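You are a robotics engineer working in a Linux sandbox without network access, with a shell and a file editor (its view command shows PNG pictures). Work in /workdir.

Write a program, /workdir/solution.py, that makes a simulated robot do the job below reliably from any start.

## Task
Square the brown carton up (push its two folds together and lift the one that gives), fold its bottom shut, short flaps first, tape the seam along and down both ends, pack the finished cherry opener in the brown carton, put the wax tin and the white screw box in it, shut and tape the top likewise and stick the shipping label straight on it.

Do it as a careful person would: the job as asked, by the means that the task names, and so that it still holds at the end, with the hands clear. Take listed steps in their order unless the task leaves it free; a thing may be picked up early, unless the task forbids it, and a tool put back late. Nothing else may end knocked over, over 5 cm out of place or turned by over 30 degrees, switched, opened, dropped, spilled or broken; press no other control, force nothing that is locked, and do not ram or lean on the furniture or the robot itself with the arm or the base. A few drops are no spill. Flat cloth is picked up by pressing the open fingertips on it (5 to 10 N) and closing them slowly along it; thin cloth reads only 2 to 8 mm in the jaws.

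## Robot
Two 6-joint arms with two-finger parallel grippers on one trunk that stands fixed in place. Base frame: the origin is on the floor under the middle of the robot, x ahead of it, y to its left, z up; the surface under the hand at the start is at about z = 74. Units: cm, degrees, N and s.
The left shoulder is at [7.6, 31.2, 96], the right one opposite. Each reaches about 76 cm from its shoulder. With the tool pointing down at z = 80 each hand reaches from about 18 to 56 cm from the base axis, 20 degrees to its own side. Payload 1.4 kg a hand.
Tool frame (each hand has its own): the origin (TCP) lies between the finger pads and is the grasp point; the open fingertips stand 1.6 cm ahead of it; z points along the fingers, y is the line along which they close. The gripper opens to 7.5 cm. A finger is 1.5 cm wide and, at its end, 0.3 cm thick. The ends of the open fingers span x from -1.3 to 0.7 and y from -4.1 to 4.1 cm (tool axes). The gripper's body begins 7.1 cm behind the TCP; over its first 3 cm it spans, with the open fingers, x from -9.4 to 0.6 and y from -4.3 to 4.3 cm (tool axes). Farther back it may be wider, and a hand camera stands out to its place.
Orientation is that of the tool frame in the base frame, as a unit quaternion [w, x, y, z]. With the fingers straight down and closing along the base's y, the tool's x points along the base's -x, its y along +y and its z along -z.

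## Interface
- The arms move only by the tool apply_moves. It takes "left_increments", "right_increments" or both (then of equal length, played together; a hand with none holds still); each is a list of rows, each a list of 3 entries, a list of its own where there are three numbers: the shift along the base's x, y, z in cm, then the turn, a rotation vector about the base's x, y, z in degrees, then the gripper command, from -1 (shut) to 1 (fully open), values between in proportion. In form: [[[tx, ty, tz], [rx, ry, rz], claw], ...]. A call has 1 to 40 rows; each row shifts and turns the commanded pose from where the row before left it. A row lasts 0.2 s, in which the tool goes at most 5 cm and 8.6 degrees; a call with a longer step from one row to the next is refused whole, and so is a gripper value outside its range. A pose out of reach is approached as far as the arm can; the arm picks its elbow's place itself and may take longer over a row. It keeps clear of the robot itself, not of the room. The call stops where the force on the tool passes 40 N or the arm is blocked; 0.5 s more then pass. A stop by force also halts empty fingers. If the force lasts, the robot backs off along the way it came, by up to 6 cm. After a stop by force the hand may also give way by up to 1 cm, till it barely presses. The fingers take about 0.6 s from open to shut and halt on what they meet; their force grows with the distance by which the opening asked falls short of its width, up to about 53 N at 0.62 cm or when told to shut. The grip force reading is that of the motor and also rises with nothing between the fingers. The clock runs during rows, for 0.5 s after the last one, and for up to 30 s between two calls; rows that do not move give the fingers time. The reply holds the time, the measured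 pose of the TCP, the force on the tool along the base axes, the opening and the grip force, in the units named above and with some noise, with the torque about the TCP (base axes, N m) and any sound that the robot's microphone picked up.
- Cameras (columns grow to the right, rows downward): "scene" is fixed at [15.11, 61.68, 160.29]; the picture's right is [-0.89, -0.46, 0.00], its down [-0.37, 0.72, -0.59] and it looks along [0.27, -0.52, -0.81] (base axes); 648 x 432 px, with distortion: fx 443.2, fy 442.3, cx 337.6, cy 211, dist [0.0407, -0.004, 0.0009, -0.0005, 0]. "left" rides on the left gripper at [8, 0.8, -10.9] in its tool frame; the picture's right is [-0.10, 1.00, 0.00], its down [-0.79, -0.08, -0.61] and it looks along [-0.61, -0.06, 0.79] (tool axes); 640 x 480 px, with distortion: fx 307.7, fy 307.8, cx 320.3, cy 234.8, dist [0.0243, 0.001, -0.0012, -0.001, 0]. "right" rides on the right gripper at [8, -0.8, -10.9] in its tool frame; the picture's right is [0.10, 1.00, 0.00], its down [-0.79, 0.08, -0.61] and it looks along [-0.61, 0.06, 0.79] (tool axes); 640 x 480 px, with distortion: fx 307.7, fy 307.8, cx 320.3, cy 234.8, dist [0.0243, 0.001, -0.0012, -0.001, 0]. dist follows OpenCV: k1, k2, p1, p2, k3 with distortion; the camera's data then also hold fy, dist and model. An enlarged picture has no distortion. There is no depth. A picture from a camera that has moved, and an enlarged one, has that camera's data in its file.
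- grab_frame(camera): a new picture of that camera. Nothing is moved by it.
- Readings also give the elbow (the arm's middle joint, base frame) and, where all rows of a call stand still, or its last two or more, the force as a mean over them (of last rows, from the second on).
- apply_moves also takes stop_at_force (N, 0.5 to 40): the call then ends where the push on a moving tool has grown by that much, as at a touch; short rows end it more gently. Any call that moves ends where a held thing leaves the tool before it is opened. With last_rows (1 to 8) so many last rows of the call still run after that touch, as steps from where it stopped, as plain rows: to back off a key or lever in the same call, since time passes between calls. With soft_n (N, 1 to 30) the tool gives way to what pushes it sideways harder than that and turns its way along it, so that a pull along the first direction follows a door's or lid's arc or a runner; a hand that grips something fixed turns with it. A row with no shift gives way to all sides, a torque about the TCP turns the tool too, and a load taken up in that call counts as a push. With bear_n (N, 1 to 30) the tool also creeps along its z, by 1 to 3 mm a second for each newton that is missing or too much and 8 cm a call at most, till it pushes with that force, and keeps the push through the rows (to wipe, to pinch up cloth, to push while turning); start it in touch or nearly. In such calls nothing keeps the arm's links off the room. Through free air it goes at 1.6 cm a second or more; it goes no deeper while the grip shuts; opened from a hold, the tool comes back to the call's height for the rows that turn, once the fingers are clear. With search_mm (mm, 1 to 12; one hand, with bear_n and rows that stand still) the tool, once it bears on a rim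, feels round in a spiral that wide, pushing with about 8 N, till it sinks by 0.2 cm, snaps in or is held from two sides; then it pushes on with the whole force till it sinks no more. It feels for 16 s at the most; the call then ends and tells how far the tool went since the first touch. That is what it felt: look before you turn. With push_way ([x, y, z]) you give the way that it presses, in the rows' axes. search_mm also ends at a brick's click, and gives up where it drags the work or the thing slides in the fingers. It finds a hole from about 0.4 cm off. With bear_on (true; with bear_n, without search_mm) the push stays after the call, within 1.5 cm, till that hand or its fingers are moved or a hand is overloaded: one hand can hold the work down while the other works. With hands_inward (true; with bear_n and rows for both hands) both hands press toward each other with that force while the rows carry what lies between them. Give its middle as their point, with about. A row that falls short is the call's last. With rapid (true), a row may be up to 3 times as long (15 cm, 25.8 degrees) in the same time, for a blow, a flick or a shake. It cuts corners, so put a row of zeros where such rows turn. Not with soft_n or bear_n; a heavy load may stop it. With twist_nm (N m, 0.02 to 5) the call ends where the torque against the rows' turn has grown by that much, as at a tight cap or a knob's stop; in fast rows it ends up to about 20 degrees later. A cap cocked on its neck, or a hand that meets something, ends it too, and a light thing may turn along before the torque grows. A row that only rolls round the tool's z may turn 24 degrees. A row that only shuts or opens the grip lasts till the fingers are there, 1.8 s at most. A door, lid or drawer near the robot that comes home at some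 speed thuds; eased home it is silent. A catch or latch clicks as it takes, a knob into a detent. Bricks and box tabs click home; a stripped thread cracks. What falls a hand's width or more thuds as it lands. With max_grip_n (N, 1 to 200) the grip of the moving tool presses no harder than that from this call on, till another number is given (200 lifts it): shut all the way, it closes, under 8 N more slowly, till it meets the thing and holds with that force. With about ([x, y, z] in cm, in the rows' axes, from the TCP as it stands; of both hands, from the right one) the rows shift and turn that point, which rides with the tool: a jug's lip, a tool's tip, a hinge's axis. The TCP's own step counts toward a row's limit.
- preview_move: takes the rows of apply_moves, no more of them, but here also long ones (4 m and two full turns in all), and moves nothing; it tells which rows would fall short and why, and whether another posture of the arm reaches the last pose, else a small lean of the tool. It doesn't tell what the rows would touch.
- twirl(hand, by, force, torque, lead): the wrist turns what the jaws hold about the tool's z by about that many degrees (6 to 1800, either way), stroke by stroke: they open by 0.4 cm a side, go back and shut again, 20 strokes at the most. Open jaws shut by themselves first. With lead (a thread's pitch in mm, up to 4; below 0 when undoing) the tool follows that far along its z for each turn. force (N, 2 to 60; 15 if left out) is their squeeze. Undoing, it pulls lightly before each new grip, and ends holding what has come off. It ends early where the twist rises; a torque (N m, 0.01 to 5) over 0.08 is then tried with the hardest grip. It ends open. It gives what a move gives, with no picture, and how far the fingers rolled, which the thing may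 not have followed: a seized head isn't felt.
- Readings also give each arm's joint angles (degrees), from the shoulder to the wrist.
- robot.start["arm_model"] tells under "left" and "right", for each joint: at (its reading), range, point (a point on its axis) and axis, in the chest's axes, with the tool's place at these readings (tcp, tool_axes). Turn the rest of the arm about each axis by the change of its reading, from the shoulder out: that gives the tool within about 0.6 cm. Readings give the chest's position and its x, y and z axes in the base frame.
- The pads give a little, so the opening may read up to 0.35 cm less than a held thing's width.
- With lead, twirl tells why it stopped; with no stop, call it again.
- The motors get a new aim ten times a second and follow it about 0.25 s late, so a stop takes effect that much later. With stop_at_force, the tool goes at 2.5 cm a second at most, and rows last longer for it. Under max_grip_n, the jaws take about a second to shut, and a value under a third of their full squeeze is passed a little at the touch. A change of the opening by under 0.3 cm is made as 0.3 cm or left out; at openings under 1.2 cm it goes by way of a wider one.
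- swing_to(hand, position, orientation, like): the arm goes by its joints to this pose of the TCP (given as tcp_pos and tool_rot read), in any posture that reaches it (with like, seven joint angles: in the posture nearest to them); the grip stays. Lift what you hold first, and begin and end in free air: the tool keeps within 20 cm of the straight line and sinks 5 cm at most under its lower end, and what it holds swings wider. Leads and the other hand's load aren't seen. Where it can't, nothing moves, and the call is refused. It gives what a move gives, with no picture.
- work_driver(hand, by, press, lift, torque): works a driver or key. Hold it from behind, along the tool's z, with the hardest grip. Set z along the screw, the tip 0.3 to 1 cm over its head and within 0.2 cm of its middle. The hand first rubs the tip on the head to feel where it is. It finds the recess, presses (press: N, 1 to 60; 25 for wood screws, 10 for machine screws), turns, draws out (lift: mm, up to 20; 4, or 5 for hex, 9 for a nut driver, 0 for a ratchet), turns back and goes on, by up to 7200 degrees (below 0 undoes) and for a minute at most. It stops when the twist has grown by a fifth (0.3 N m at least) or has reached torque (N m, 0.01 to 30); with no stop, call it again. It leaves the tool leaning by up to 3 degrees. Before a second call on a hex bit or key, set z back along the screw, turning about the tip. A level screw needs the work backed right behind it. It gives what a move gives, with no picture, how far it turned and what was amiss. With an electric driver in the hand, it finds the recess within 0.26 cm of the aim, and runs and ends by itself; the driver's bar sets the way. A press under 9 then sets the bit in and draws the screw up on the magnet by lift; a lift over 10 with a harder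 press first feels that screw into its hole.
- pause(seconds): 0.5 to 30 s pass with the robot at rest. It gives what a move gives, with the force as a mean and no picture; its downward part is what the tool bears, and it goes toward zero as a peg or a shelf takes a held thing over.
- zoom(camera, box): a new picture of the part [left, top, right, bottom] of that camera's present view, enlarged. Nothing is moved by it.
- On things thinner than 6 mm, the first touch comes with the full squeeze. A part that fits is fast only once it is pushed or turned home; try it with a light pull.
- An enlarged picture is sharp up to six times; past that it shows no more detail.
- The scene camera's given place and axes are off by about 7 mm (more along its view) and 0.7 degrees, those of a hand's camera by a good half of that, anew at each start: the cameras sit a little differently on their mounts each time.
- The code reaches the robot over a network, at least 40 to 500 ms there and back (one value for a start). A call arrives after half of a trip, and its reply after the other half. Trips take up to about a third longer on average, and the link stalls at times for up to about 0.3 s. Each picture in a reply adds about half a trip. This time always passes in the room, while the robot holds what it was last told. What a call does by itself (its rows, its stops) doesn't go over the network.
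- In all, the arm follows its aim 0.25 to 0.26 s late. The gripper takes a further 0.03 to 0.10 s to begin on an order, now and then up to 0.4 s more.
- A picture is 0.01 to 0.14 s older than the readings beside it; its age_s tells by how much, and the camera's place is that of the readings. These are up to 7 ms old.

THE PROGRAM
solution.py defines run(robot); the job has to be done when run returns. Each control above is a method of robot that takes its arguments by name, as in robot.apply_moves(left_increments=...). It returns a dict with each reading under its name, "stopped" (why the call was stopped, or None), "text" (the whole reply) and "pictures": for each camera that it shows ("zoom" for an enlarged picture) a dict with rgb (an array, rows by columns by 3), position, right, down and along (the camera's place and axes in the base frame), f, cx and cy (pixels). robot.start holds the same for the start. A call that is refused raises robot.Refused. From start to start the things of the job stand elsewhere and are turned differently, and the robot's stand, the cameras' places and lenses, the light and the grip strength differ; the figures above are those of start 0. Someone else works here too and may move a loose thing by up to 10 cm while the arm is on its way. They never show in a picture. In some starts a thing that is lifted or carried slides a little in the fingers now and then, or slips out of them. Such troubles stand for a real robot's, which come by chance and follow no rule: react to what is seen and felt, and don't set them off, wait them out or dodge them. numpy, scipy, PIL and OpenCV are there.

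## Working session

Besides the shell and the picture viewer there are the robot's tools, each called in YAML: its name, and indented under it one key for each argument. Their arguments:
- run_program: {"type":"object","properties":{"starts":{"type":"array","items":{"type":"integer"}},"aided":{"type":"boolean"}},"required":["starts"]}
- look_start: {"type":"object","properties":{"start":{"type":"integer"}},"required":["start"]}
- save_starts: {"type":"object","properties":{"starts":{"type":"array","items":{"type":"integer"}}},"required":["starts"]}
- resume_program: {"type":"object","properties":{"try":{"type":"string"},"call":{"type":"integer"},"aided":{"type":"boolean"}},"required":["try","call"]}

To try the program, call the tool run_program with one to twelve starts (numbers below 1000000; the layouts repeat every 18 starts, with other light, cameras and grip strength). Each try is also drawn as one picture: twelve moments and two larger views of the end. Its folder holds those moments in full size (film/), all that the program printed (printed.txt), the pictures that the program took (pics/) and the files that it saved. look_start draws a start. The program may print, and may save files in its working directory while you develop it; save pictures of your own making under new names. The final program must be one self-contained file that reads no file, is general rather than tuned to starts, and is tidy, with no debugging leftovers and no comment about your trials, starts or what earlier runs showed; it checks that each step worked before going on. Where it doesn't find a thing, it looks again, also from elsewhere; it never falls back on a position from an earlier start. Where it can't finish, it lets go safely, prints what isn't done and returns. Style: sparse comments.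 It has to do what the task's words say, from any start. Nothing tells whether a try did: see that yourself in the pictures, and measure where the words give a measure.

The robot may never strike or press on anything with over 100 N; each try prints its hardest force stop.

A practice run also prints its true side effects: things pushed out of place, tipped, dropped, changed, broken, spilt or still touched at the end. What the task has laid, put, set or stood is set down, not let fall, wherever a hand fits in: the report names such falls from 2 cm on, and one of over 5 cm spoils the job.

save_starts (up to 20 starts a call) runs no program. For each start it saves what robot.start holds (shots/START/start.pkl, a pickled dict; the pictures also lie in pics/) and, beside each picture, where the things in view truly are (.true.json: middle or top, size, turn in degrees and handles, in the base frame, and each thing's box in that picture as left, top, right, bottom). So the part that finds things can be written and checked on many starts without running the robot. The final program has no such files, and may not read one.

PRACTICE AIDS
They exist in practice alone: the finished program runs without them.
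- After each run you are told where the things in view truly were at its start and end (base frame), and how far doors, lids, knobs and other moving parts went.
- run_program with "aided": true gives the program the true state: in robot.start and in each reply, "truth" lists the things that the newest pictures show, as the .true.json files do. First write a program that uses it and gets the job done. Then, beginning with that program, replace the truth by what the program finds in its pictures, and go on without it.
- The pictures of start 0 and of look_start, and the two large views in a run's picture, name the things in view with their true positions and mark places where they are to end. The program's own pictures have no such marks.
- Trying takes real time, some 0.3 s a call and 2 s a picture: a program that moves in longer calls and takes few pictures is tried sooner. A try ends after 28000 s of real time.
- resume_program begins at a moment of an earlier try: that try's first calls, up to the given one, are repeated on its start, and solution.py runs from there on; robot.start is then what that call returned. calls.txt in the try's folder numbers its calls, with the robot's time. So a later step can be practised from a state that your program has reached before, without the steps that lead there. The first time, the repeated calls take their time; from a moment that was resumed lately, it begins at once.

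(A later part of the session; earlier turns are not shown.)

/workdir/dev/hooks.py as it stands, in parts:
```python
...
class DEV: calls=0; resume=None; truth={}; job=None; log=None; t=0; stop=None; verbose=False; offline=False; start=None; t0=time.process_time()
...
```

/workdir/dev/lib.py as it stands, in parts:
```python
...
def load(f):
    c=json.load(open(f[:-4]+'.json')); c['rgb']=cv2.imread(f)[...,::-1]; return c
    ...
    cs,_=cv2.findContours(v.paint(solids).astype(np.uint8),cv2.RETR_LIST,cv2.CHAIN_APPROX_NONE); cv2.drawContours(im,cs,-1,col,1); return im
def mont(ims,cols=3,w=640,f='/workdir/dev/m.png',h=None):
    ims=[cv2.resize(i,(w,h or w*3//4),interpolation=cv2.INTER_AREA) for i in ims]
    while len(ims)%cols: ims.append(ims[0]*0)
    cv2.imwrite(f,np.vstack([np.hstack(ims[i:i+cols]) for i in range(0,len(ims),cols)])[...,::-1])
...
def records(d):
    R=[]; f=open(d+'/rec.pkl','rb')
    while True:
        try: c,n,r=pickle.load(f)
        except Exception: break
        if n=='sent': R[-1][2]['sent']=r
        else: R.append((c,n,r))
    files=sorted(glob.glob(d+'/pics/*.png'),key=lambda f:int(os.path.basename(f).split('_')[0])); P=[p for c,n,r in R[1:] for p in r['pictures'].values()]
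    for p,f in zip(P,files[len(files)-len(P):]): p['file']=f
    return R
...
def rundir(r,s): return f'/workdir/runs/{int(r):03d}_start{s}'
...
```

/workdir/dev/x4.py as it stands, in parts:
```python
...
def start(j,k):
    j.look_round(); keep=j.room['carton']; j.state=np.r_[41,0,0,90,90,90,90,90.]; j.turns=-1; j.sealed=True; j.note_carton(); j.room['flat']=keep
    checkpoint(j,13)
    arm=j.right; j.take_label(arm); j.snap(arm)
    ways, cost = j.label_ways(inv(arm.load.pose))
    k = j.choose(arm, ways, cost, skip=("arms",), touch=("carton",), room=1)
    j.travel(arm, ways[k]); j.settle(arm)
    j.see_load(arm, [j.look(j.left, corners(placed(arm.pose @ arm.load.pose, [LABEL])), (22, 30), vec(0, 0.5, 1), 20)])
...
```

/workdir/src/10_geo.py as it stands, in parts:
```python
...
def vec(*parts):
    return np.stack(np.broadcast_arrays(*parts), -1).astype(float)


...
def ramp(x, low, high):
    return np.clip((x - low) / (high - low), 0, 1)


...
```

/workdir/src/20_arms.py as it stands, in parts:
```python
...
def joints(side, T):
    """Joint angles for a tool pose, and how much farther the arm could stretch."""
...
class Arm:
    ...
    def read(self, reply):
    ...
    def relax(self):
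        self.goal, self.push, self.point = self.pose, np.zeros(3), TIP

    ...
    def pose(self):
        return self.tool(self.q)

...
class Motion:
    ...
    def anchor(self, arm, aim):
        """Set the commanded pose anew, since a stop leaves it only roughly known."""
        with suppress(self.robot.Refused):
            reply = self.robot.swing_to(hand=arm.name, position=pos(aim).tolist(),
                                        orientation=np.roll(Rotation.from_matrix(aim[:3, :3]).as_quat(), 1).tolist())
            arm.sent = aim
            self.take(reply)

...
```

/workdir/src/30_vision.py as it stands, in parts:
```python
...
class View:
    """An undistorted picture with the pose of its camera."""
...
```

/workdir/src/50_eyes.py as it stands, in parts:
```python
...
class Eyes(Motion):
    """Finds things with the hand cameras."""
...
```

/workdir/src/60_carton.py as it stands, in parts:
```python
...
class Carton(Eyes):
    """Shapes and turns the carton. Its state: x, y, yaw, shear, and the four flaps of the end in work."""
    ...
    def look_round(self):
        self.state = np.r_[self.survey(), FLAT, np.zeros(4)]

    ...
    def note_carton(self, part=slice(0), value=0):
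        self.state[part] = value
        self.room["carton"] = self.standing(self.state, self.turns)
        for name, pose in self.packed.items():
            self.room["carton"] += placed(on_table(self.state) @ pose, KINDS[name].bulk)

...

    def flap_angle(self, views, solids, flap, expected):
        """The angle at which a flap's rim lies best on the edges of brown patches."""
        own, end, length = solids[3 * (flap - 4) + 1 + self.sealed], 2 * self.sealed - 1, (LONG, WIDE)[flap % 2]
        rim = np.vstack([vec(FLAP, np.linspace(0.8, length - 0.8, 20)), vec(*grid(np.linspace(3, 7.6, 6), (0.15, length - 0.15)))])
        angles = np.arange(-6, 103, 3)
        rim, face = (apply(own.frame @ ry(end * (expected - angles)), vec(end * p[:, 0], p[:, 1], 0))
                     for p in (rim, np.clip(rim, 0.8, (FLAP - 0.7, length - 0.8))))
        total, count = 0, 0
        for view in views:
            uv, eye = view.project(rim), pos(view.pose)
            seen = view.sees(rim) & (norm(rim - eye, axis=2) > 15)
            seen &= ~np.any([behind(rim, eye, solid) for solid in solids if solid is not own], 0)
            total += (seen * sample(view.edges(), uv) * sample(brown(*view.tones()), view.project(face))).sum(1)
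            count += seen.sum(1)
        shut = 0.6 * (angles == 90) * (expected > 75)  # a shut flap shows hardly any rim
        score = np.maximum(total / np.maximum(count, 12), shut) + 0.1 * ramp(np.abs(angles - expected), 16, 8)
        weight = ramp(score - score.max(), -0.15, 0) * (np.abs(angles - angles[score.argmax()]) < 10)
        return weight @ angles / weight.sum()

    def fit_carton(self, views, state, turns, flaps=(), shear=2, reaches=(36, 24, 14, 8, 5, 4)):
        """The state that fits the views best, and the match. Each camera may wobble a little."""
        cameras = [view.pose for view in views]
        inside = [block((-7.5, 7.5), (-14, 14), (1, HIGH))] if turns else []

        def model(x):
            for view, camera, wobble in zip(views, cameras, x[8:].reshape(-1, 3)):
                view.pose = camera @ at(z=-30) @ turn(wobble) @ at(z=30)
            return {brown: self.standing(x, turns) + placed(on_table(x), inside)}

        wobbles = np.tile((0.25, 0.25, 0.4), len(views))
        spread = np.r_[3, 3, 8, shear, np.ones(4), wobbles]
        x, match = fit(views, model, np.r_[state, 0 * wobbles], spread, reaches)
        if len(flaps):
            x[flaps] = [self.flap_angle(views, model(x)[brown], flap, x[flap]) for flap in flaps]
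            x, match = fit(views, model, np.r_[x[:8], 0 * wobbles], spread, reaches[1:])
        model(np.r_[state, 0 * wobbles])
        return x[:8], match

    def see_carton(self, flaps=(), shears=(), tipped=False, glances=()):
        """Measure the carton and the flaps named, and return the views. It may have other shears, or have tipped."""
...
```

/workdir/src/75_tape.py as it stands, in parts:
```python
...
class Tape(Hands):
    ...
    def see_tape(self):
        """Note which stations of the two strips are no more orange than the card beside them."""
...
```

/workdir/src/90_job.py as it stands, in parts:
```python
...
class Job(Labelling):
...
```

View /workdir/runs/110_start241/film.png

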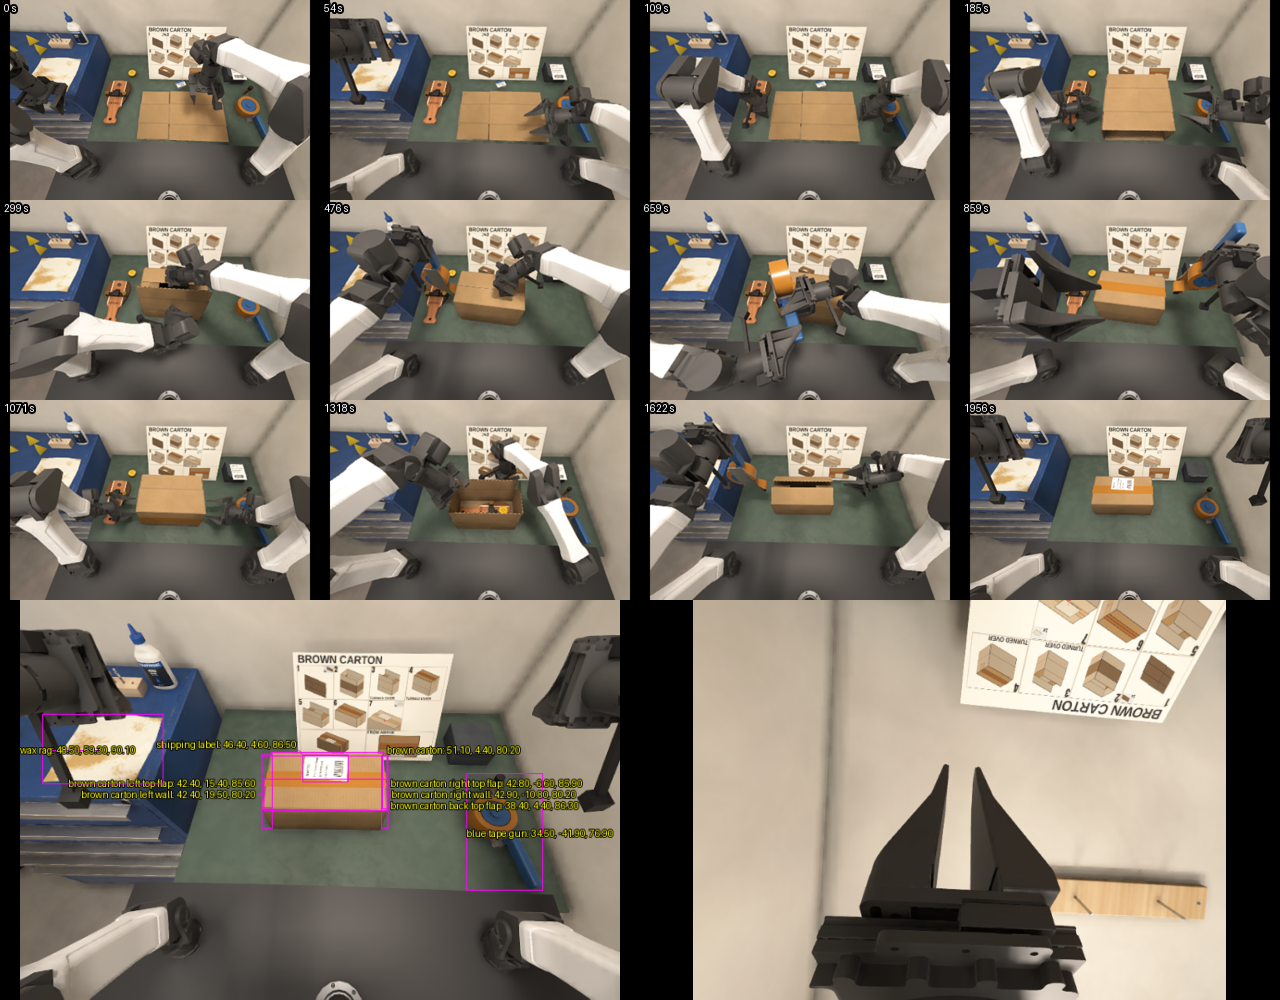

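```bash
cd /workdir; cat > dev/fends.py <<'E'
"""fends.py RUN a b: result montage for final-build runs (tape ends, contents, label)"""
import sys,glob,json,cv2,numpy as np,re,os
rows=[]
for d in sorted(glob.glob(f'/workdir/runs/{int(sys.argv[1]):03d}_start*'))[int(sys.argv[2]):int(sys.argv[3])]:
    P=sorted(glob.glob(d+'/pics/*.png'),key=lambda p:int(os.path.basename(p).split('_')[0]))[3:]
    n=[int(os.path.basename(p).split('_')[0]) for p in P]; s=''.join(os.path.basename(p).split('_')[1][0] for p in P)
    J=[json.load(open(p[:-4]+'.json')) for p in P]
    checks=[i for i in range(1,len(P)) if s[i:i+7]=='rlrlrlr' and n[i]-n[i-1]>=12]
    last=checks[-1]; pick=[]
    def yellow(i):
        im=cv2.imread(P[i]).astype(float)+6; b,g,r=np.log(im).transpose(2,0,1); return ((g-b>.45)&(abs(r-g)<.15)).sum()
    over=[i for i in range(checks[0]+7,last) if abs(J[i]['position'][1])<13 and 27<J[i]['position'][0]<49 and J[i]['along'][2]<-.88 and n[i]-n[i-1]>8 and s[i+1:i+3] in('lr','rl')]
    first=max(c for c in checks if not over or c<over[-1]) if over else checks[0]
    pick=[first+1,first+2,over[-1] if over else 0,last+1,last+2,len(P)-1]
    print(d[-8:],[n[c] for c in checks],[n[i] for i in over],[n[i] for i in pick])
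    ims=[]
    for i,t in zip(pick,('bottom L','bottom R','inside','top L','top R','label')):
        im=cv2.resize(cv2.imread(P[i])[:390,90:550],(276,234),interpolation=cv2.INTER_AREA); cv2.putText(im,f'{d.split("start")[1]} {t}',(4,16),0,.55,(0,0,255),2); ims.append(im)
    rows.append(np.hstack(ims))
cv2.imwrite('/workdir/dev/m.png',np.vstack(rows))
E
dev/py dev/fends.py 110 0 5; cp dev/m.png dev/m1.png; dev/py dev/fends.py 110 5 10
```

```text
start234 [341, 756] [524] [343, 345, 524, 758, 760, 807]
start236 [355, 736] [524] [357, 359, 524, 738, 740, 794]
start238 [338, 708] [497] [341, 343, 497, 710, 712, 760]
start241 [342, 484, 897] [608] [486, 488, 608, 899, 901, 948]
start243 [342, 713] [510] [344, 346, 510, 715, 717, 767]
start245 [329, 685] [482] [331, 333, 482, 687, 689, 739]
start246 [349, 707] [493] [351, 353, 493, 709, 711, 760]
start248 [336, 700] [486] [338, 340, 486, 702, 704, 754]
start249 [332, 718] [506] [335, 337, 506, 720, 722, 775]
start251 [334, 704] [490] [336, 338, 490, 706, 708, 758]
```

View /workdir/dev/m1.png

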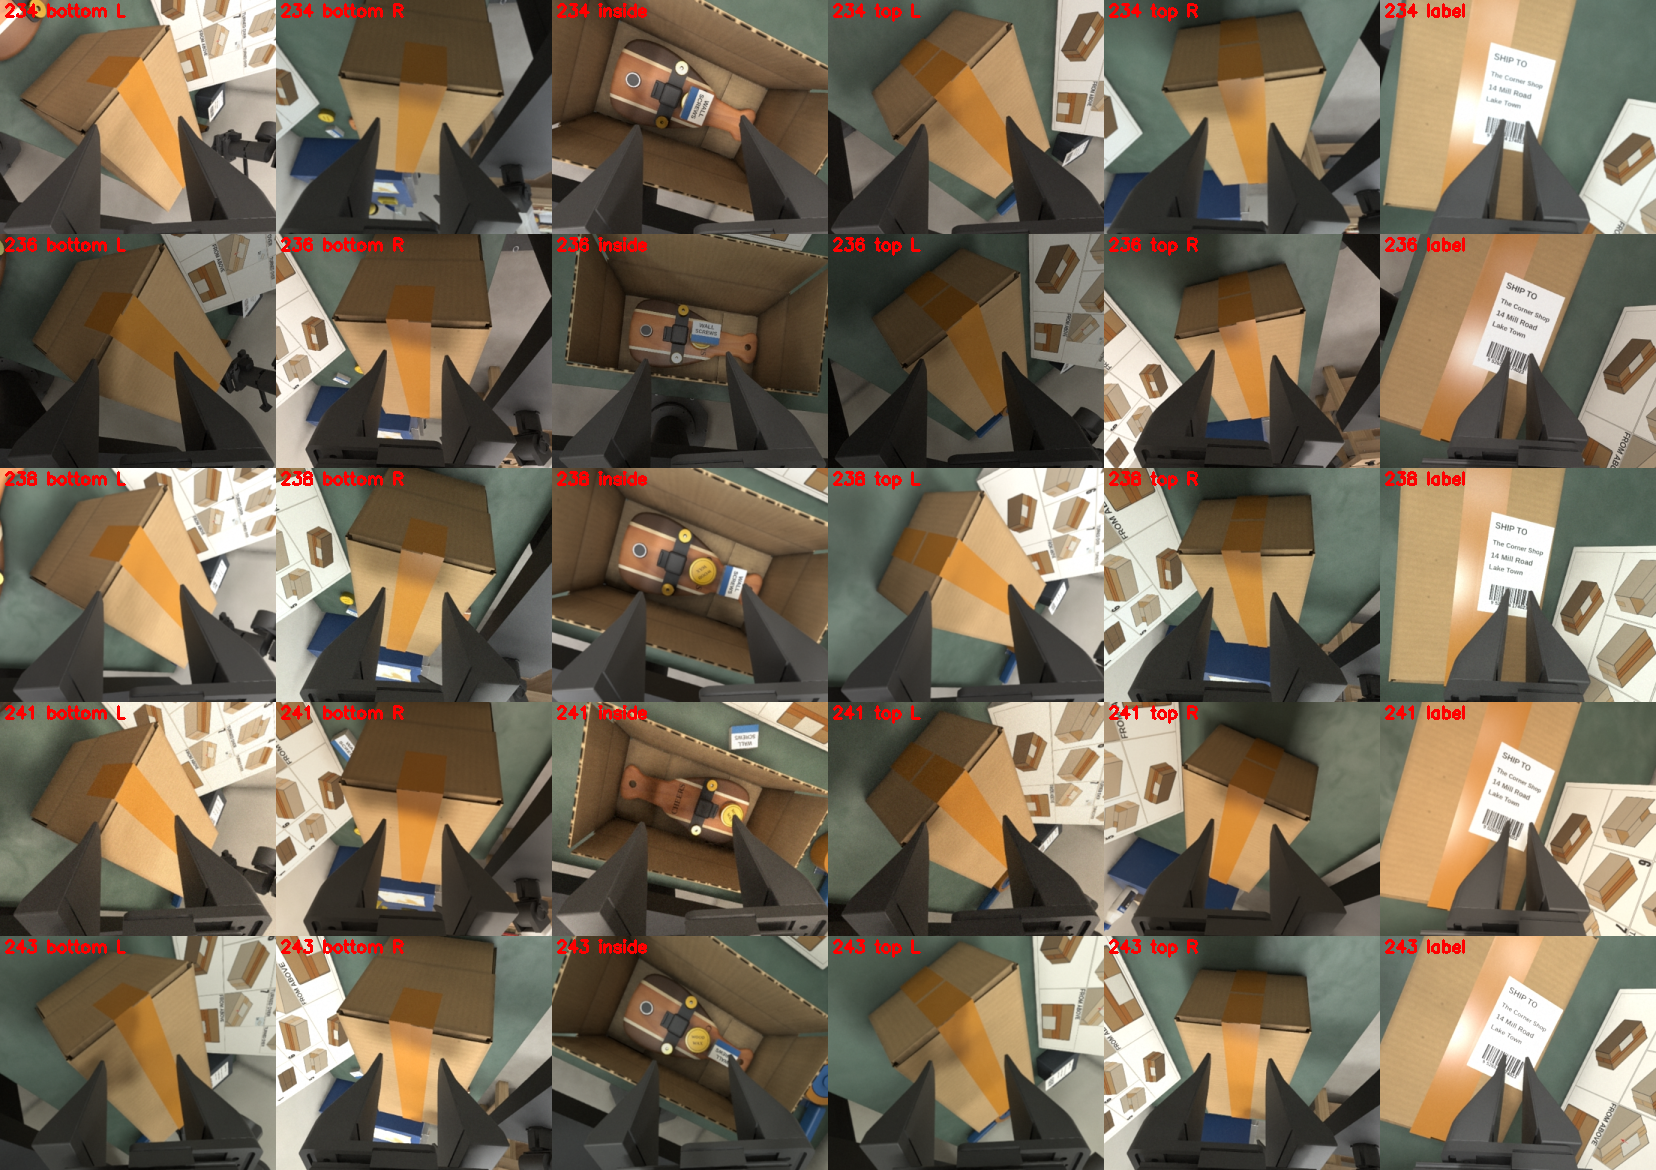

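View /workdir/dev/m.png

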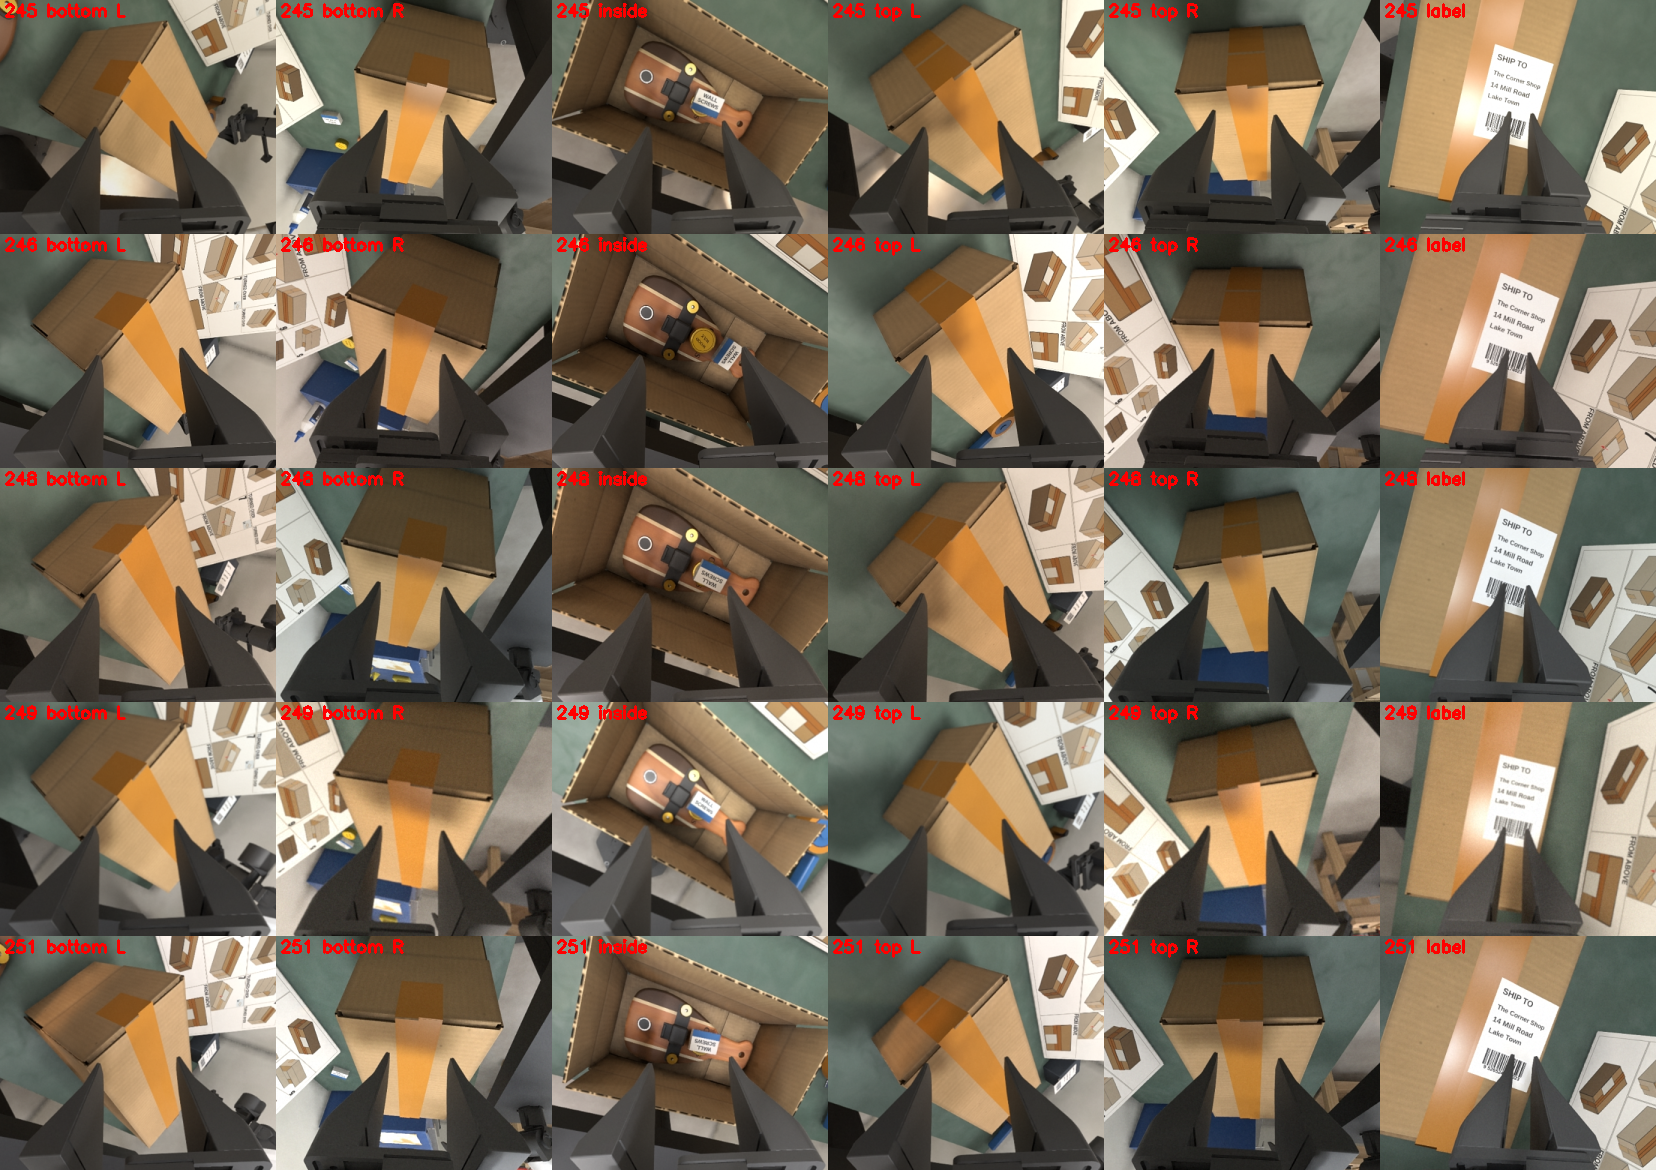

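```bash
cd /workdir; for s in 241 236 234 246; do echo $s; ls runs/110_start$s/pics/*.png | xargs -n1 basename | sed 's/_left.png/l/;s/_right.png/r/' | tr '\n' ' '; echo; done; cut -d' ' -f4- runs/110_*/calls.txt | sort | uniq -c; grep -c swing runs/110_*/calls.txt; for s in 234 236 238 241 243 245 246 248 249 251; do echo -n "$s: "; grep swing runs/110_start$s/calls.txt | cut -d' ' -f1 | tr '\n' ' '; echo; done
```

```text
241
000l 000r 000_scene.png 005l 008l 010l 013l 015l 018l 020l 023l 027r 029r 032r 034r 037r 039r 042r 044r 049l 051r 055l 056r 064l 066r 070l 071r 086l 088r 090l 092r 097l 098r 103l 105r 109l 110r 116l 118r 121l 123r 127l 128r 135l 137r 139l 142r 145l 146r 168l 170r 175l 176r 181l 183r 186l 187r 207l 209r 211l 213r 215l 217r 220r 230l 239r 241r 244r 246r 275r 287l 289l 291l 293l 317l 328r 342r 344l 346r 348l 350r 356l 358r 360l 362r 364r 374l 384r 386r 388r 390r 417r 428l 430l 432l 434l 459l 469r 484r 486l 488r 490l 492r 494l 496r 501l 502r 505l 507r 510l 511r 516l 518r 522l 523r 527l 529r 532l 533r 538l 540r 542l 544r 546l 548l 557r 559r 560l 578l 580l 583l 591r 593r 608l 610r 612l 615l 617r 620l 621r 625l 627r 629r 649r 658l 660l 672l 674l 676r 679l 680r 684l 686r 689l 690r 696l 698r 700l 702r 705l 706r 727l 729r 732l 733r 750l 752r 755l 757r 759l 761r 764l 765r 770l 772r 774r 784l 795r 797r 799r 801r 829r 839l 841l 843l 845l 873l 883r 897r 899l 901r 903l 905r 907l 909r 911r 914r 918r 926l 948r 
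236
000l 000r 000_scene.png 005l 008l 010l 013l 015l 018l 020l 023l 027r 029r 032r 034r 037r 039r 042r 044r 049l 051r 055l 056r 064l 067r 070l 071r 084l 086r 088l 091r 095l 096r 100l 102r 106l 107r 112l 114r 116l 119r 122l 123r 129l 131r 135l 136r 143l 145r 147l 149r 153l 154r 175l 178r 181l 182r 202l 204r 206l 208r 210l 213r 217l 218r 224l 226r 228r 236l 248r 250r 252r 254r 286r 296l 298l 300l 302l 328l 339r 355r 357l 359r 361l 363r 365l 367r 371l 372r 375l 377r 380l 381r 385l 387r 392l 393r 396l 398r 401l 402r 408l 410r 412l 414r 417l 418r 422l 424r 426l 429l 438r 440r 441l 456l 458l 460l 466r 468r 481l 483l 485l 502l 508r 510r 524l 526l 528r 531l 532r 539l 541r 543l 545r 548l 549r 569l 571r 574l 575r 593l 595r 597l 599r 601l 604r 607l 608r 612l 614r 616r 623l 634r 636r 638r 640r 668r 678l 680l 682l 684l 709l 719r 736r 738l 740r 742l 744r 746l 748r 750r 754r 759r 770l 794r 
234
000l 000r 000_scene.png 005l 007l 010l 012l 015l 017l 020l 022l 026r 029r 031r 034r 036r 039r 041r 044r 049l 051r 055l 056r 064l 067r 070l 071r 084l 086r 088l 091r 095l 096r 100l 103r 106l 107r 114l 116r 118l 120r 124l 125r 129l 131r 135l 136r 143l 145r 147l 150r 153l 154r 176l 178r 182l 183r 202l 205r 207l 209r 211l 213r 215r 226l 237r 239r 242r 244r 269r 279l 281l 283l 285l 313l 323r 341r 343l 345r 347l 349r 351l 353r 357l 358r 362l 364r 367l 368r 374l 376r 379l 380r 385l 387r 390l 392r 395l 396r 400l 402r 404l 406l 417r 419r 420l 437l 439l 441l 455l 466r 469r 481l 483l 485l 500l 509r 511r 524l 526l 528r 532l 533r 537l 539r 542l 543r 549l 551r 553l 555r 558l 559r 579l 581r 584l 585r 602l 604r 606l 608r 610l 612r 615l 616r 621l 623r 625r 636l 647r 649r 651r 654r 683r 695l 697l 699l 701l 731l 741r 756r 758l 760r 762l 764r 766l 768r 770r 773r 776r 784l 807r 
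246
000l 000r 000_scene.png 005l 008l 010l 013l 015l 018l 020l 023l 027r 030r 032r 035r 037r 040r 043r 045r 050l 052r 056l 057r 065l 068r 071l 072r 085l 087r 089l 092r 096l 097r 102l 104r 108l 109r 115l 117r 119l 122r 125l 126r 131l 133r 137l 138r 145l 147r 149l 152r 155l 156r 179l 181r 185l 186r 204l 207r 209l 211r 213l 215r 220l 221r 225l 227r 230r 240l 249r 251r 254r 256r 281r 292l 294l 296l 298l 322l 332r 349r 351l 353r 356l 358r 360l 362r 367l 368r 374l 376r 379l 380r 386l 389r 391l 393r 396l 397r 402l 404r 406l 409l 419r 421r 422l 438l 440l 442l 449r 451r 466l 468l 470l 476r 478r 493l 495l 497r 500l 501r 507l 509r 511l 513r 517l 518r 536l 538r 542l 543r 561l 563r 565l 567r 569l 571r 575l 576r 580l 582r 584r 595l 606r 608r 610r 612r 640r 651l 653l 655l 657l 680l 691r 707r 709l 711r 713l 715r 717l 719r 721r 724r 726r 736l 760r 
   5517 apply_moves
   1689 grab_frame
     70 pause
      8 swing_to
runs/110_start234/calls.txt:4
runs/110_start236/calls.txt:0
runs/110_start238/calls.txt:0
runs/110_start241/calls.txt:4
runs/110_start243/calls.txt:0
runs/110_start245/calls.txt:0
runs/110_start246/calls.txt:0
runs/110_start248/calls.txt:0
runs/110_start249/calls.txt:0
runs/110_start251/calls.txt:0
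234: 648 649 655 656 
236: 
238: 
241: 306 307 792 793 
243: 
245: 
246: 
248: 
249: 
251: 
```

```bash
cd /workdir; cat > dev/pm.py <<'E'
"""pm.py RUN START:N,N,... : montage of program pictures"""
import sys,glob,cv2,numpy as np
ims=[]
for a in sys.argv[2:]:
    s,ns=a.split(':')
    for n in ns.split(','):
        im=cv2.resize(cv2.imread(glob.glob(f'/workdir/runs/{int(sys.argv[1]):03d}_start{s}/pics/{int(n):03d}_*.png')[0]),(400,300),interpolation=cv2.INTER_AREA); cv2.putText(im,f'{s} {n}',(4,18),0,.6,(0,0,255),2); ims.append(im)
while len(ims)%4: ims.append(ims[0]*0)
cv2.imwrite('/workdir/dev/m.png',np.vstack([np.hstack(ims[i:i+4]) for i in range(0,len(ims),4)]))
E
dev/py dev/pm.py 110 241:289,344,346,348,350,629,649,658,660,672 236:456,466
```

```text
(no output)
```

View /workdir/dev/m.png

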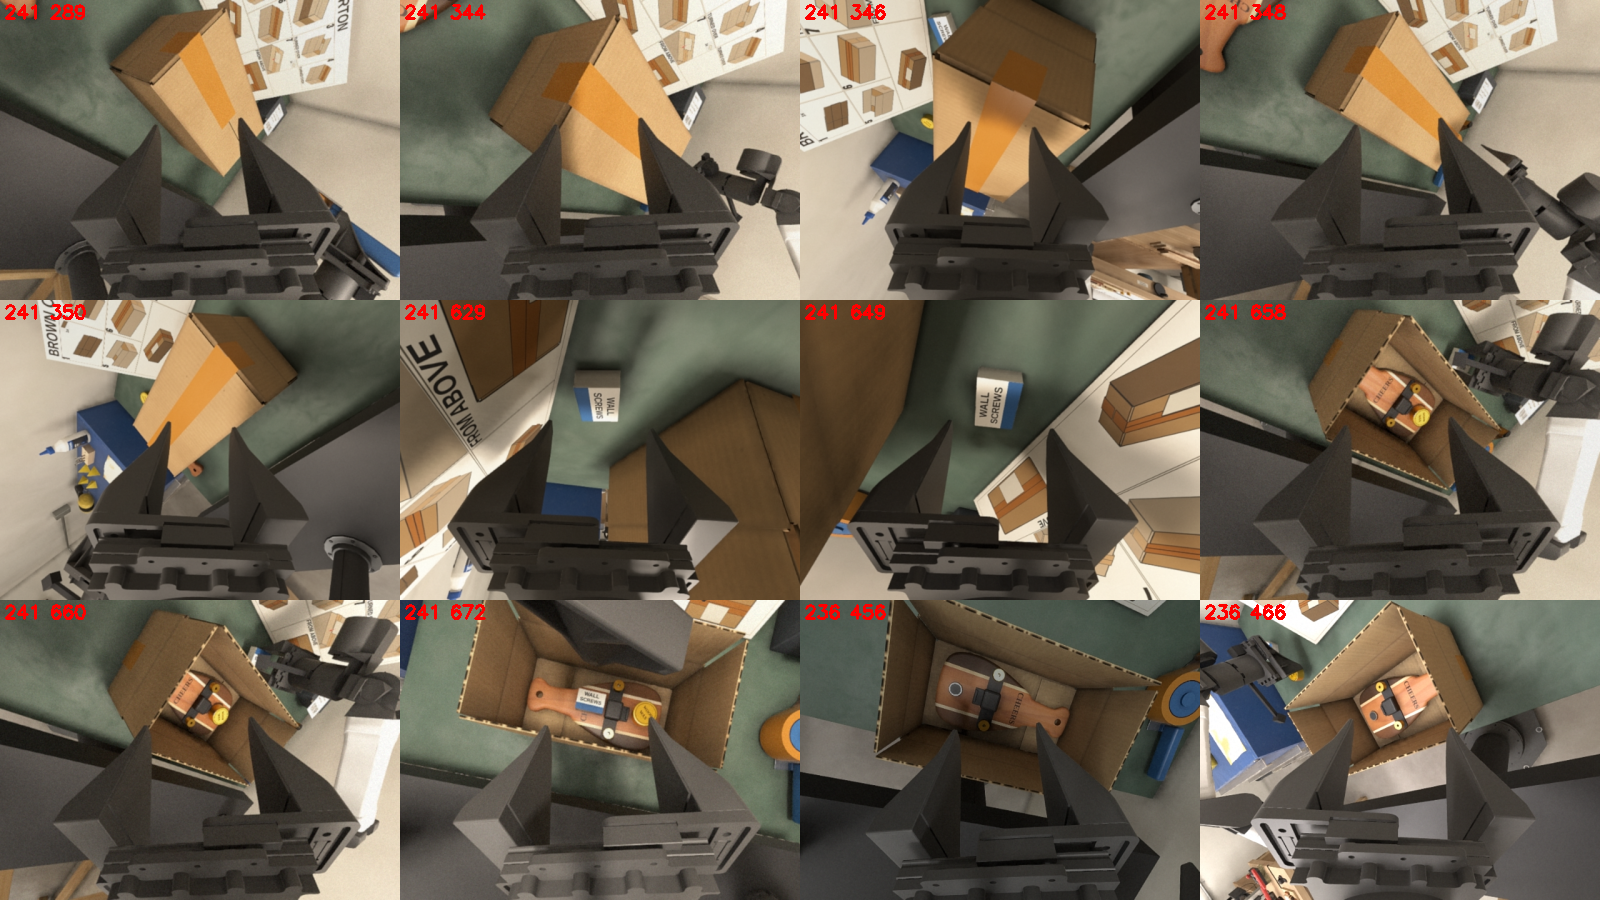

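```bash
cd /workdir; cat dev/lib.py; cat runs/110_start241/pics/344_left.json; ls shots | head -50 | tr '\n' ' '
```

```text
import glob,pickle,json,sys,time,os
for _f in sorted(glob.glob(os.environ.get('SRC','/workdir/src')+'/[0-9]*.py')): exec(compile(open(_f).read(),_f,'exec'))
time.sleep=lambda t: None
np.set_printoptions(precision=2,suppress=True,linewidth=200)
def load(f):
    c=json.load(open(f[:-4]+'.json')); c['rgb']=cv2.imread(f)[...,::-1]; return c
def draw(v,solids,im=None,col=(255,0,255)):
    im=v.rgb.copy() if im is None else im
    cs,_=cv2.findContours(v.paint(solids).astype(np.uint8),cv2.RETR_LIST,cv2.CHAIN_APPROX_NONE); cv2.drawContours(im,cs,-1,col,1); return im
def mont(ims,cols=3,w=640,f='/workdir/dev/m.png',h=None):
    ims=[cv2.resize(i,(w,h or w*3//4),interpolation=cv2.INTER_AREA) for i in ims]
    while len(ims)%cols: ims.append(ims[0]*0)
    cv2.imwrite(f,np.vstack([np.hstack(ims[i:i+cols]) for i in range(0,len(ims),cols)])[...,::-1])
def layout(k):
    T={}
    for s in (k,k+18):
        for f in glob.glob(f'/workdir/shots/{s}/pics/*.true.json'):
            for t in json.load(open(f))['things']: T.setdefault(t['name'],t)
    if os.path.exists(f'/workdir/dev/truth{k}.json'):
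        for n,t in json.load(open(f'/workdir/dev/truth{k}.json')).items(): T.setdefault(n,t)
    return T
def hooks():
    for f in ('hooks.py','probes.py'):
        if os.path.exists('/workdir/dev/'+f): exec(compile(open('/workdir/dev/'+f).read(),f,'exec'),globals())
def records(d):
    R=[]; f=open(d+'/rec.pkl','rb')
    while True:
        try: c,n,r=pickle.load(f)
        except Exception: break
        if n=='sent': R[-1][2]['sent']=r
        else: R.append((c,n,r))
    files=sorted(glob.glob(d+'/pics/*.png'),key=lambda f:int(os.path.basename(f).split('_')[0])); P=[p for c,n,r in R[1:] for p in r['pictures'].values()]
    for p,f in zip(P,files[len(files)-len(P):]): p['file']=f
    return R
class Replay:
    Refused=KeyError
    def __init__(s,d,call=0): R=records(d); s.start=R[0][2]; s.R=[r for r in R[1:] if r[0]>call]; s.last=s.start
    def apply_moves(s,**k):
        if not s.R: raise SystemExit
        if s.R[0][1] in('apply_moves','pause','swing_to'): s.last=s.R.pop(0)[2]; return s.last
        return dict(s.last,stopped=None)
    pause=swing_to=apply_moves
    def grab_frame(s,camera,**k):
        while s.R and s.R[0][1] in('apply_moves','pause','swing_to'): DEV.job.take(dict(s.apply_moves(),stopped=None))
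        if not s.R: raise SystemExit
        c,n,r=s.R.pop(0); DEV.calls=c-1
        return dict(r,pictures={n:dict(p,rgb=cv2.imread(p['file'])[...,::-1]) for n,p in r['pictures'].items()})
def rundir(r,s): return f'/workdir/runs/{int(r):03d}_start{s}'
def restore(r,s,k):
    k,c,data=pickle.load(open(rundir(r,s)+f'/step{int(k):02d}.pkl','rb')); DEV.offline=True; DEV.calls=c; DEV.truth={}
    for cc,n,rep in records(rundir(r,s)):
        if cc<=c and rep.get('pictures'): DEV.truth.update({t['name']:dict(t,call=cc) for t in rep.get('truth') or []})
    DEV.job=thaw(data,Proxy(Replay(rundir(r,s),c))); return DEV.job
hooks()
def crop(v,solids,pad=1.25,out=400,over=None):
    uv=v.project(corners(solids)); c=(uv.min(0)+uv.max(0))/2; k=min(8,out/((uv.max(0)-uv.min(0))*(1,4/3)).max()/pad)
    import copy; w=copy.copy(v); o=vec(out/2,out*3/8)-c*k
    w.rgb=cv2.warpAffine(v.rgb,np.array([[k,0,o[0]],[0,k,o[1]]]),(out,out*3//4)); w.f=v.f*k; w.mid=v.mid*k+o; w.rim=w.rgb[...,0]>0; im=None
    for s,col in zip([solids] if over is None else over,[(255,0,255),(0,255,0),(255,0,0),(0,255,255)]*9): im=draw(w,s,im,col)
    return w.rgb if im is None else im
def visible(v,solids): return (sample(v.hidden,v.project(corners(solids)),1.)==0).mean()
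def cal(s): return thaw(open(f'/tmp/cal{s}.pkl','rb').read(),None)
STARTS=(0,1,2,3,4,5,7,10,11,13,15,16)
def gather(r,s,k,upto=9999):
    """replay a step and keep every view, with copies of the job's state at that time"""
    import copy
    global say
    j=restore(r,s,k); V={}; old=Job.snap; keep=say; say=lambda *a: None
    def snap(s,a):
        v=old(s,a); V[DEV.calls]=v; v.place=dict(s.place); v.state=None if s.state is None else s.state.copy(); v.turns=s.turns; v.loads=[(a.pose,a.load) for a in s.arms]; v.truth=dict(DEV.truth)
        if DEV.calls>=upto: raise SystemExit
        return v
    Job.snap=snap
    try: j.work(k)
    except SystemExit: pass
    Job.snap=old; say=keep; return j,V
def rectify(v,T,xs,ys,k=20,step=2):
    X,Y=np.meshgrid(np.arange(*xs,1/k),np.arange(ys[1],ys[0],-1/k)); im=sample(v.rgb,v.project(apply(T,vec(X,Y,0)))).astype(np.uint8).copy()
    for x in range(xs[0],xs[1],step):
        for y in range(ys[0],ys[1],step): cv2.circle(im,((x-xs[0])*k,(ys[1]-y)*k),2 if x%10==0 and y%10==0 else 1,(255,255,0) if x*y==0 else (255,0,0),-1)
    return im
def show(im): cv2.imwrite('/workdir/dev/m.png',im[...,::-1])
def view_at(j,r,s,call):
    """the view taken at a call, with the job's arms set as they stood"""
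    for c,n,rep in records(rundir(r,s)):
        if c>call: break
        if rep.get('pictures') and rep.get('truth'): DEV.truth.update({t['name']:dict(t,call=c) for t in rep['truth']})
        if 'sent' in rep:
            for a,S in zip(j.arms,rep['sent']): a.sent=None if rep['stopped'] else S; a.read(rep); a.relax()
        last=rep
    DEV.calls=call
    if not last.get('pictures'): return
    n,p=next(iter(last['pictures'].items()))
    class R:
        def grab_frame(s,camera): return dict(pictures={n:dict(p,rgb=cv2.imread(p['file'])[...,::-1])})
    keep=j.robot; j.robot=R(); v=Eyes.snap(j,getattr(j,n)); j.robot=keep; return v
def shots(r,s,a=0,b=9999): return [(c,next(iter(rep['pictures']))[0]) for c,n,rep in records(rundir(r,s))[1:] if a<=c<=b and rep['pictures'] and 'scene' not in rep['pictures']]
{"position": [34.47, 27.02, 111.54], "right": [0.4421, -0.5999, 0.6669], "down": [-0.8964, -0.3221, 0.3043], "along": [0.0323, -0.7323, -0.6802], "f": 307.7, "cx": 320.3, "cy": 234.8, "fy": 307.8, "dist": [0.0243, 0.001, -0.0012, -0.001, 0], "model": "radial", "age_s": 0.052}0 1 10 11 12 13 14 15 16 17 18 19 2 20 21 22 23 24 25 26 27 28 29 3 30 31 32 33 34 35 4 5 6 7 8 9 
```

save_starts:
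  starts: [241]

```text
shots/241: start.pkl, pics/000_scene.true.json, pics/000_right.true.json, pics/000_left.true.json
```

```bash
cd /workdir; cat > dev/fin.py <<'E'
"""offline views of a final-build run (needs shots/START/start.pkl)"""
exec(open('/workdir/dev/lib.py').read())
DEV.offline=True
def rebuild(r,s):
    class R: start=pickle.load(open(f'/workdir/shots/{s}/start.pkl','rb')); Refused=KeyError
    j=DEV.job=Job(R()); mount={a.name:inv(a.read_pose)@View(R.start['pictures'][a.name]).pose for a in j.arms}
    P={int(os.path.basename(p).split('_')[0]):p for p in glob.glob(rundir(r,s)+'/pics/*.png')}; del P[0]; j.queue=sorted(P)
    def setarm(n):
        a=j.left if 'left' in P[n] else j.right; p=load(P[n]); a.read_pose=View(p).pose@inv(mount[a.name]); a.raw=joints(a.side,a.read_pose)[0]; a.opening=7.5; a.relax(); return a,p
    def snap(arm):
        n=DEV.calls=j.queue.pop(0); a,p=setarm(n); assert a is arm,(n,arm.name)
        j.robot.grab_frame=lambda camera: dict(pictures={camera:p}); v=Eyes.snap(j,a); v.n=n; return v
    j.snap=snap; j.travel=lambda *a,**k: None; j.look=lambda a,*r,**k: snap(a); j.setarm=setarm
    def rest(a): a.raw=vec(5+5*a.side,-25,95,55,0,0)
    j.rest=rest; j.seek=lambda n: setattr(j,'queue',[k for k in sorted(P) if k>=n])
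    j.look_round(); return j
E
cat > /tmp/a.py <<'E'
exec(open('/workdir/dev/fin.py').read())
j=rebuild(110,241)
j.turns=1; j.state=np.r_[35,0,0,90,90,90,90,90.]; j.note_carton()
j.setarm(342); j.seek(348); j.see_carton(); j.setarm(342)
for n in (344,356,486):
    j.seek(n); j.see_tape(); print(n,j.state,j.bare)
E
dev/py /tmp/a.py
```

```text
found [33.2 -6.1 -0.5] lea 57 -7 -1 gun 49 -45 11 ope 41 32 178 tin 60 25 0 lab 58 -39 0 box 53 -6 115
#350 see k1 [37.3 0.3 -6.7] 90 90 90 90 90 d [2.3 0.3 -6.7] m0.95/1
#350 see k1 [37.3 0.4 -6.8] 90 90 90 90 90 d [-0. 0.1 -0. ] m0.94/1
#350 tape TTTTTTTTT TTTTTTTTT
344 [37.3  0.4 -6.8 90.5 89.9 90.  89.9 90. ] {'left': array([False, False, False, False, False, False, False, False, False]), 'right': array([False, False, False, False, False, False, False, False, False])}
#362 see k1 [37.4 0.3 -7.1] 91 90 90 93 90 d [0.1 -0. -0.3] m0.96/1
#362 tape TTTTTTTTT TTTTTTTTT
356 [37.4  0.3 -7.1 90.5 90.  90.  92.6 90. ] {'left': array([False, False, False, False, False, False, False, False, False]), 'right': array([False, False, False, False, False, False, False, False, False])}
#492 see k1 [37.7 0.4 -7.1] 91 90 90 90 90 d [0.2 0. 0. ] m0.91/1
#492 tape TTTTTTTTT TTTTTTTTT
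486 [37.7  0.4 -7.1 90.6 89.9 90.  89.9 90. ] {'left': array([False, False, False, False, False, False, False, False, False]), 'right': array([False, False, False, False, False, False, False, False, False])}
```

```bash
cd /workdir; cat > /tmp/a.py <<'E'
exec(open('/workdir/dev/fin.py').read())
import inspect,textwrap
s=open('/workdir/src/60_carton.py').read(); a=s.index('    def flap_angle'); b=s.index('    def fit_carton')
src=textwrap.dedent(s[a:b]).replace("    weight = ramp(score","    raw=total/np.maximum(count,12); k=np.argsort(-raw)[:3]; print('  flap',flap,round(expected),[(int(angles[i]),round(float(raw[i]),2),int(count[i])) for i in k])\n    weight = ramp(score")
exec(src); Carton.flap_angle=Job.flap_angle=flap_angle
j=rebuild(110,241)
j.turns=1
for n in (344,356,486):
  for d in ((0,0,0),(.8,.5,3),(-.8,-.5,-3)):
    j.state=np.r_[vec(37.3,.3,-6.7)+d,90,90,90,90,90.]; j.note_carton(); j.setarm({344:342,356:350,486:484}[n])
    j.seek(n); j.see_tape()
E
dev/py /tmp/a.py
```

```text
found [33.2 -6.1 -0.5] lea 57 -7 -1 gun 49 -45 11 ope 41 32 178 tin 60 25 0 lab 58 -39 0 box 53 -6 115
  flap 4 90 [(0, 0.6, 58), (90, 0.28, 103), (96, 0.27, 49)]
  flap 6 90 [(93, 0.39, 44), (96, 0.37, 16), (33, 0.27, 62)]
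#350 see k1 [37.3 0.4 -6.8] 90 90 90 90 90 d [0. 0.1 -0.1] m0.94/1
#350 tape TTTTTTTTT TTTTTTTTT
  flap 4 90 [(0, 0.6, 58), (90, 0.28, 103), (96, 0.27, 49)]
  flap 6 90 [(93, 0.39, 44), (96, 0.37, 16), (33, 0.27, 62)]
#350 see k1 [37.3 0.4 -6.8] 90 90 90 90 90 d [-0.8 -0.4 -3.1] m0.94/1
#350 tape TTTTTTTTT TTTTTTTTT
  flap 4 90 [(0, 0.6, 58), (90, 0.28, 103), (96, 0.27, 49)]
  flap 6 90 [(93, 0.39, 44), (96, 0.37, 16), (33, 0.27, 62)]
#350 see k1 [37.3 0.4 -6.8] 90 90 90 90 90 d [0.8 0.6 2.9] m0.94/1
#350 tape TTTTTTTTT TTTTTTTTT
  flap 4 90 [(87, 0.29, 98), (90, 0.28, 102), (93, 0.28, 107)]
  flap 6 90 [(96, 0.57, 20), (93, 0.34, 59), (33, 0.28, 71)]
#362 see k1 [37.4 0.3 -7.1] 91 90 90 93 90 d [0.1 0. -0.4] m0.96/1
#362 tape TTTTTTTTT TTTTTTTTT
  flap 4 90 [(87, 0.29, 98), (90, 0.28, 102), (93, 0.28, 107)]
  flap 6 90 [(96, 0.57, 20), (93, 0.34, 59), (33, 0.28, 71)]
#362 see k1 [37.4 0.3 -7.1] 91 90 90 93 90 d [-0.7 -0.5 -3.4] m0.96/1
#362 tape TTTTTTTTT TTTTTTTTT
  flap 4 90 [(87, 0.29, 98), (90, 0.28, 102), (93, 0.28, 107)]
  flap 6 90 [(96, 0.57, 20), (93, 0.34, 59), (33, 0.28, 71)]
#362 see k1 [37.4 0.3 -7.1] 91 90 90 93 90 d [0.9 0.5 2.6] m0.96/1
#362 tape TTTTTTTTT TTTTTTTTT
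  flap 4 90 [(6, 0.35, 60), (90, 0.29, 99), (96, 0.27, 50)]
  flap 6 90 [(96, 0.32, 29), (93, 0.3, 79), (90, 0.28, 94)]
#492 see k1 [37.7 0.4 -7.1] 91 90 90 90 90 d [0.4 0.1 -0.4] m0.91/1
#492 tape TTTTTTTTT TTTTTTTTT
  flap 4 90 [(6, 0.36, 60), (90, 0.29, 99), (96, 0.27, 50)]
  flap 6 90 [(96, 0.32, 29), (93, 0.3, 79), (90, 0.28, 94)]
#492 see k1 [37.7 0.4 -7. ] 91 90 90 90 90 d [-0.4 -0.4 -3.3] m0.92/1
#492 tape TTTTTTTTT TTTTTTTTT
  flap 4 90 [(6, 0.36, 60), (90, 0.29, 99), (96, 0.27, 50)]
  flap 6 90 [(96, 0.32, 29), (93, 0.3, 79), (90, 0.28, 94)]
#492 see k1 [37.7 0.3 -7. ] 91 90 90 90 90 d [1.2 0.5 2.7] m0.91/1
#492 tape TTTTTTTTT TTTTTTTTT
```

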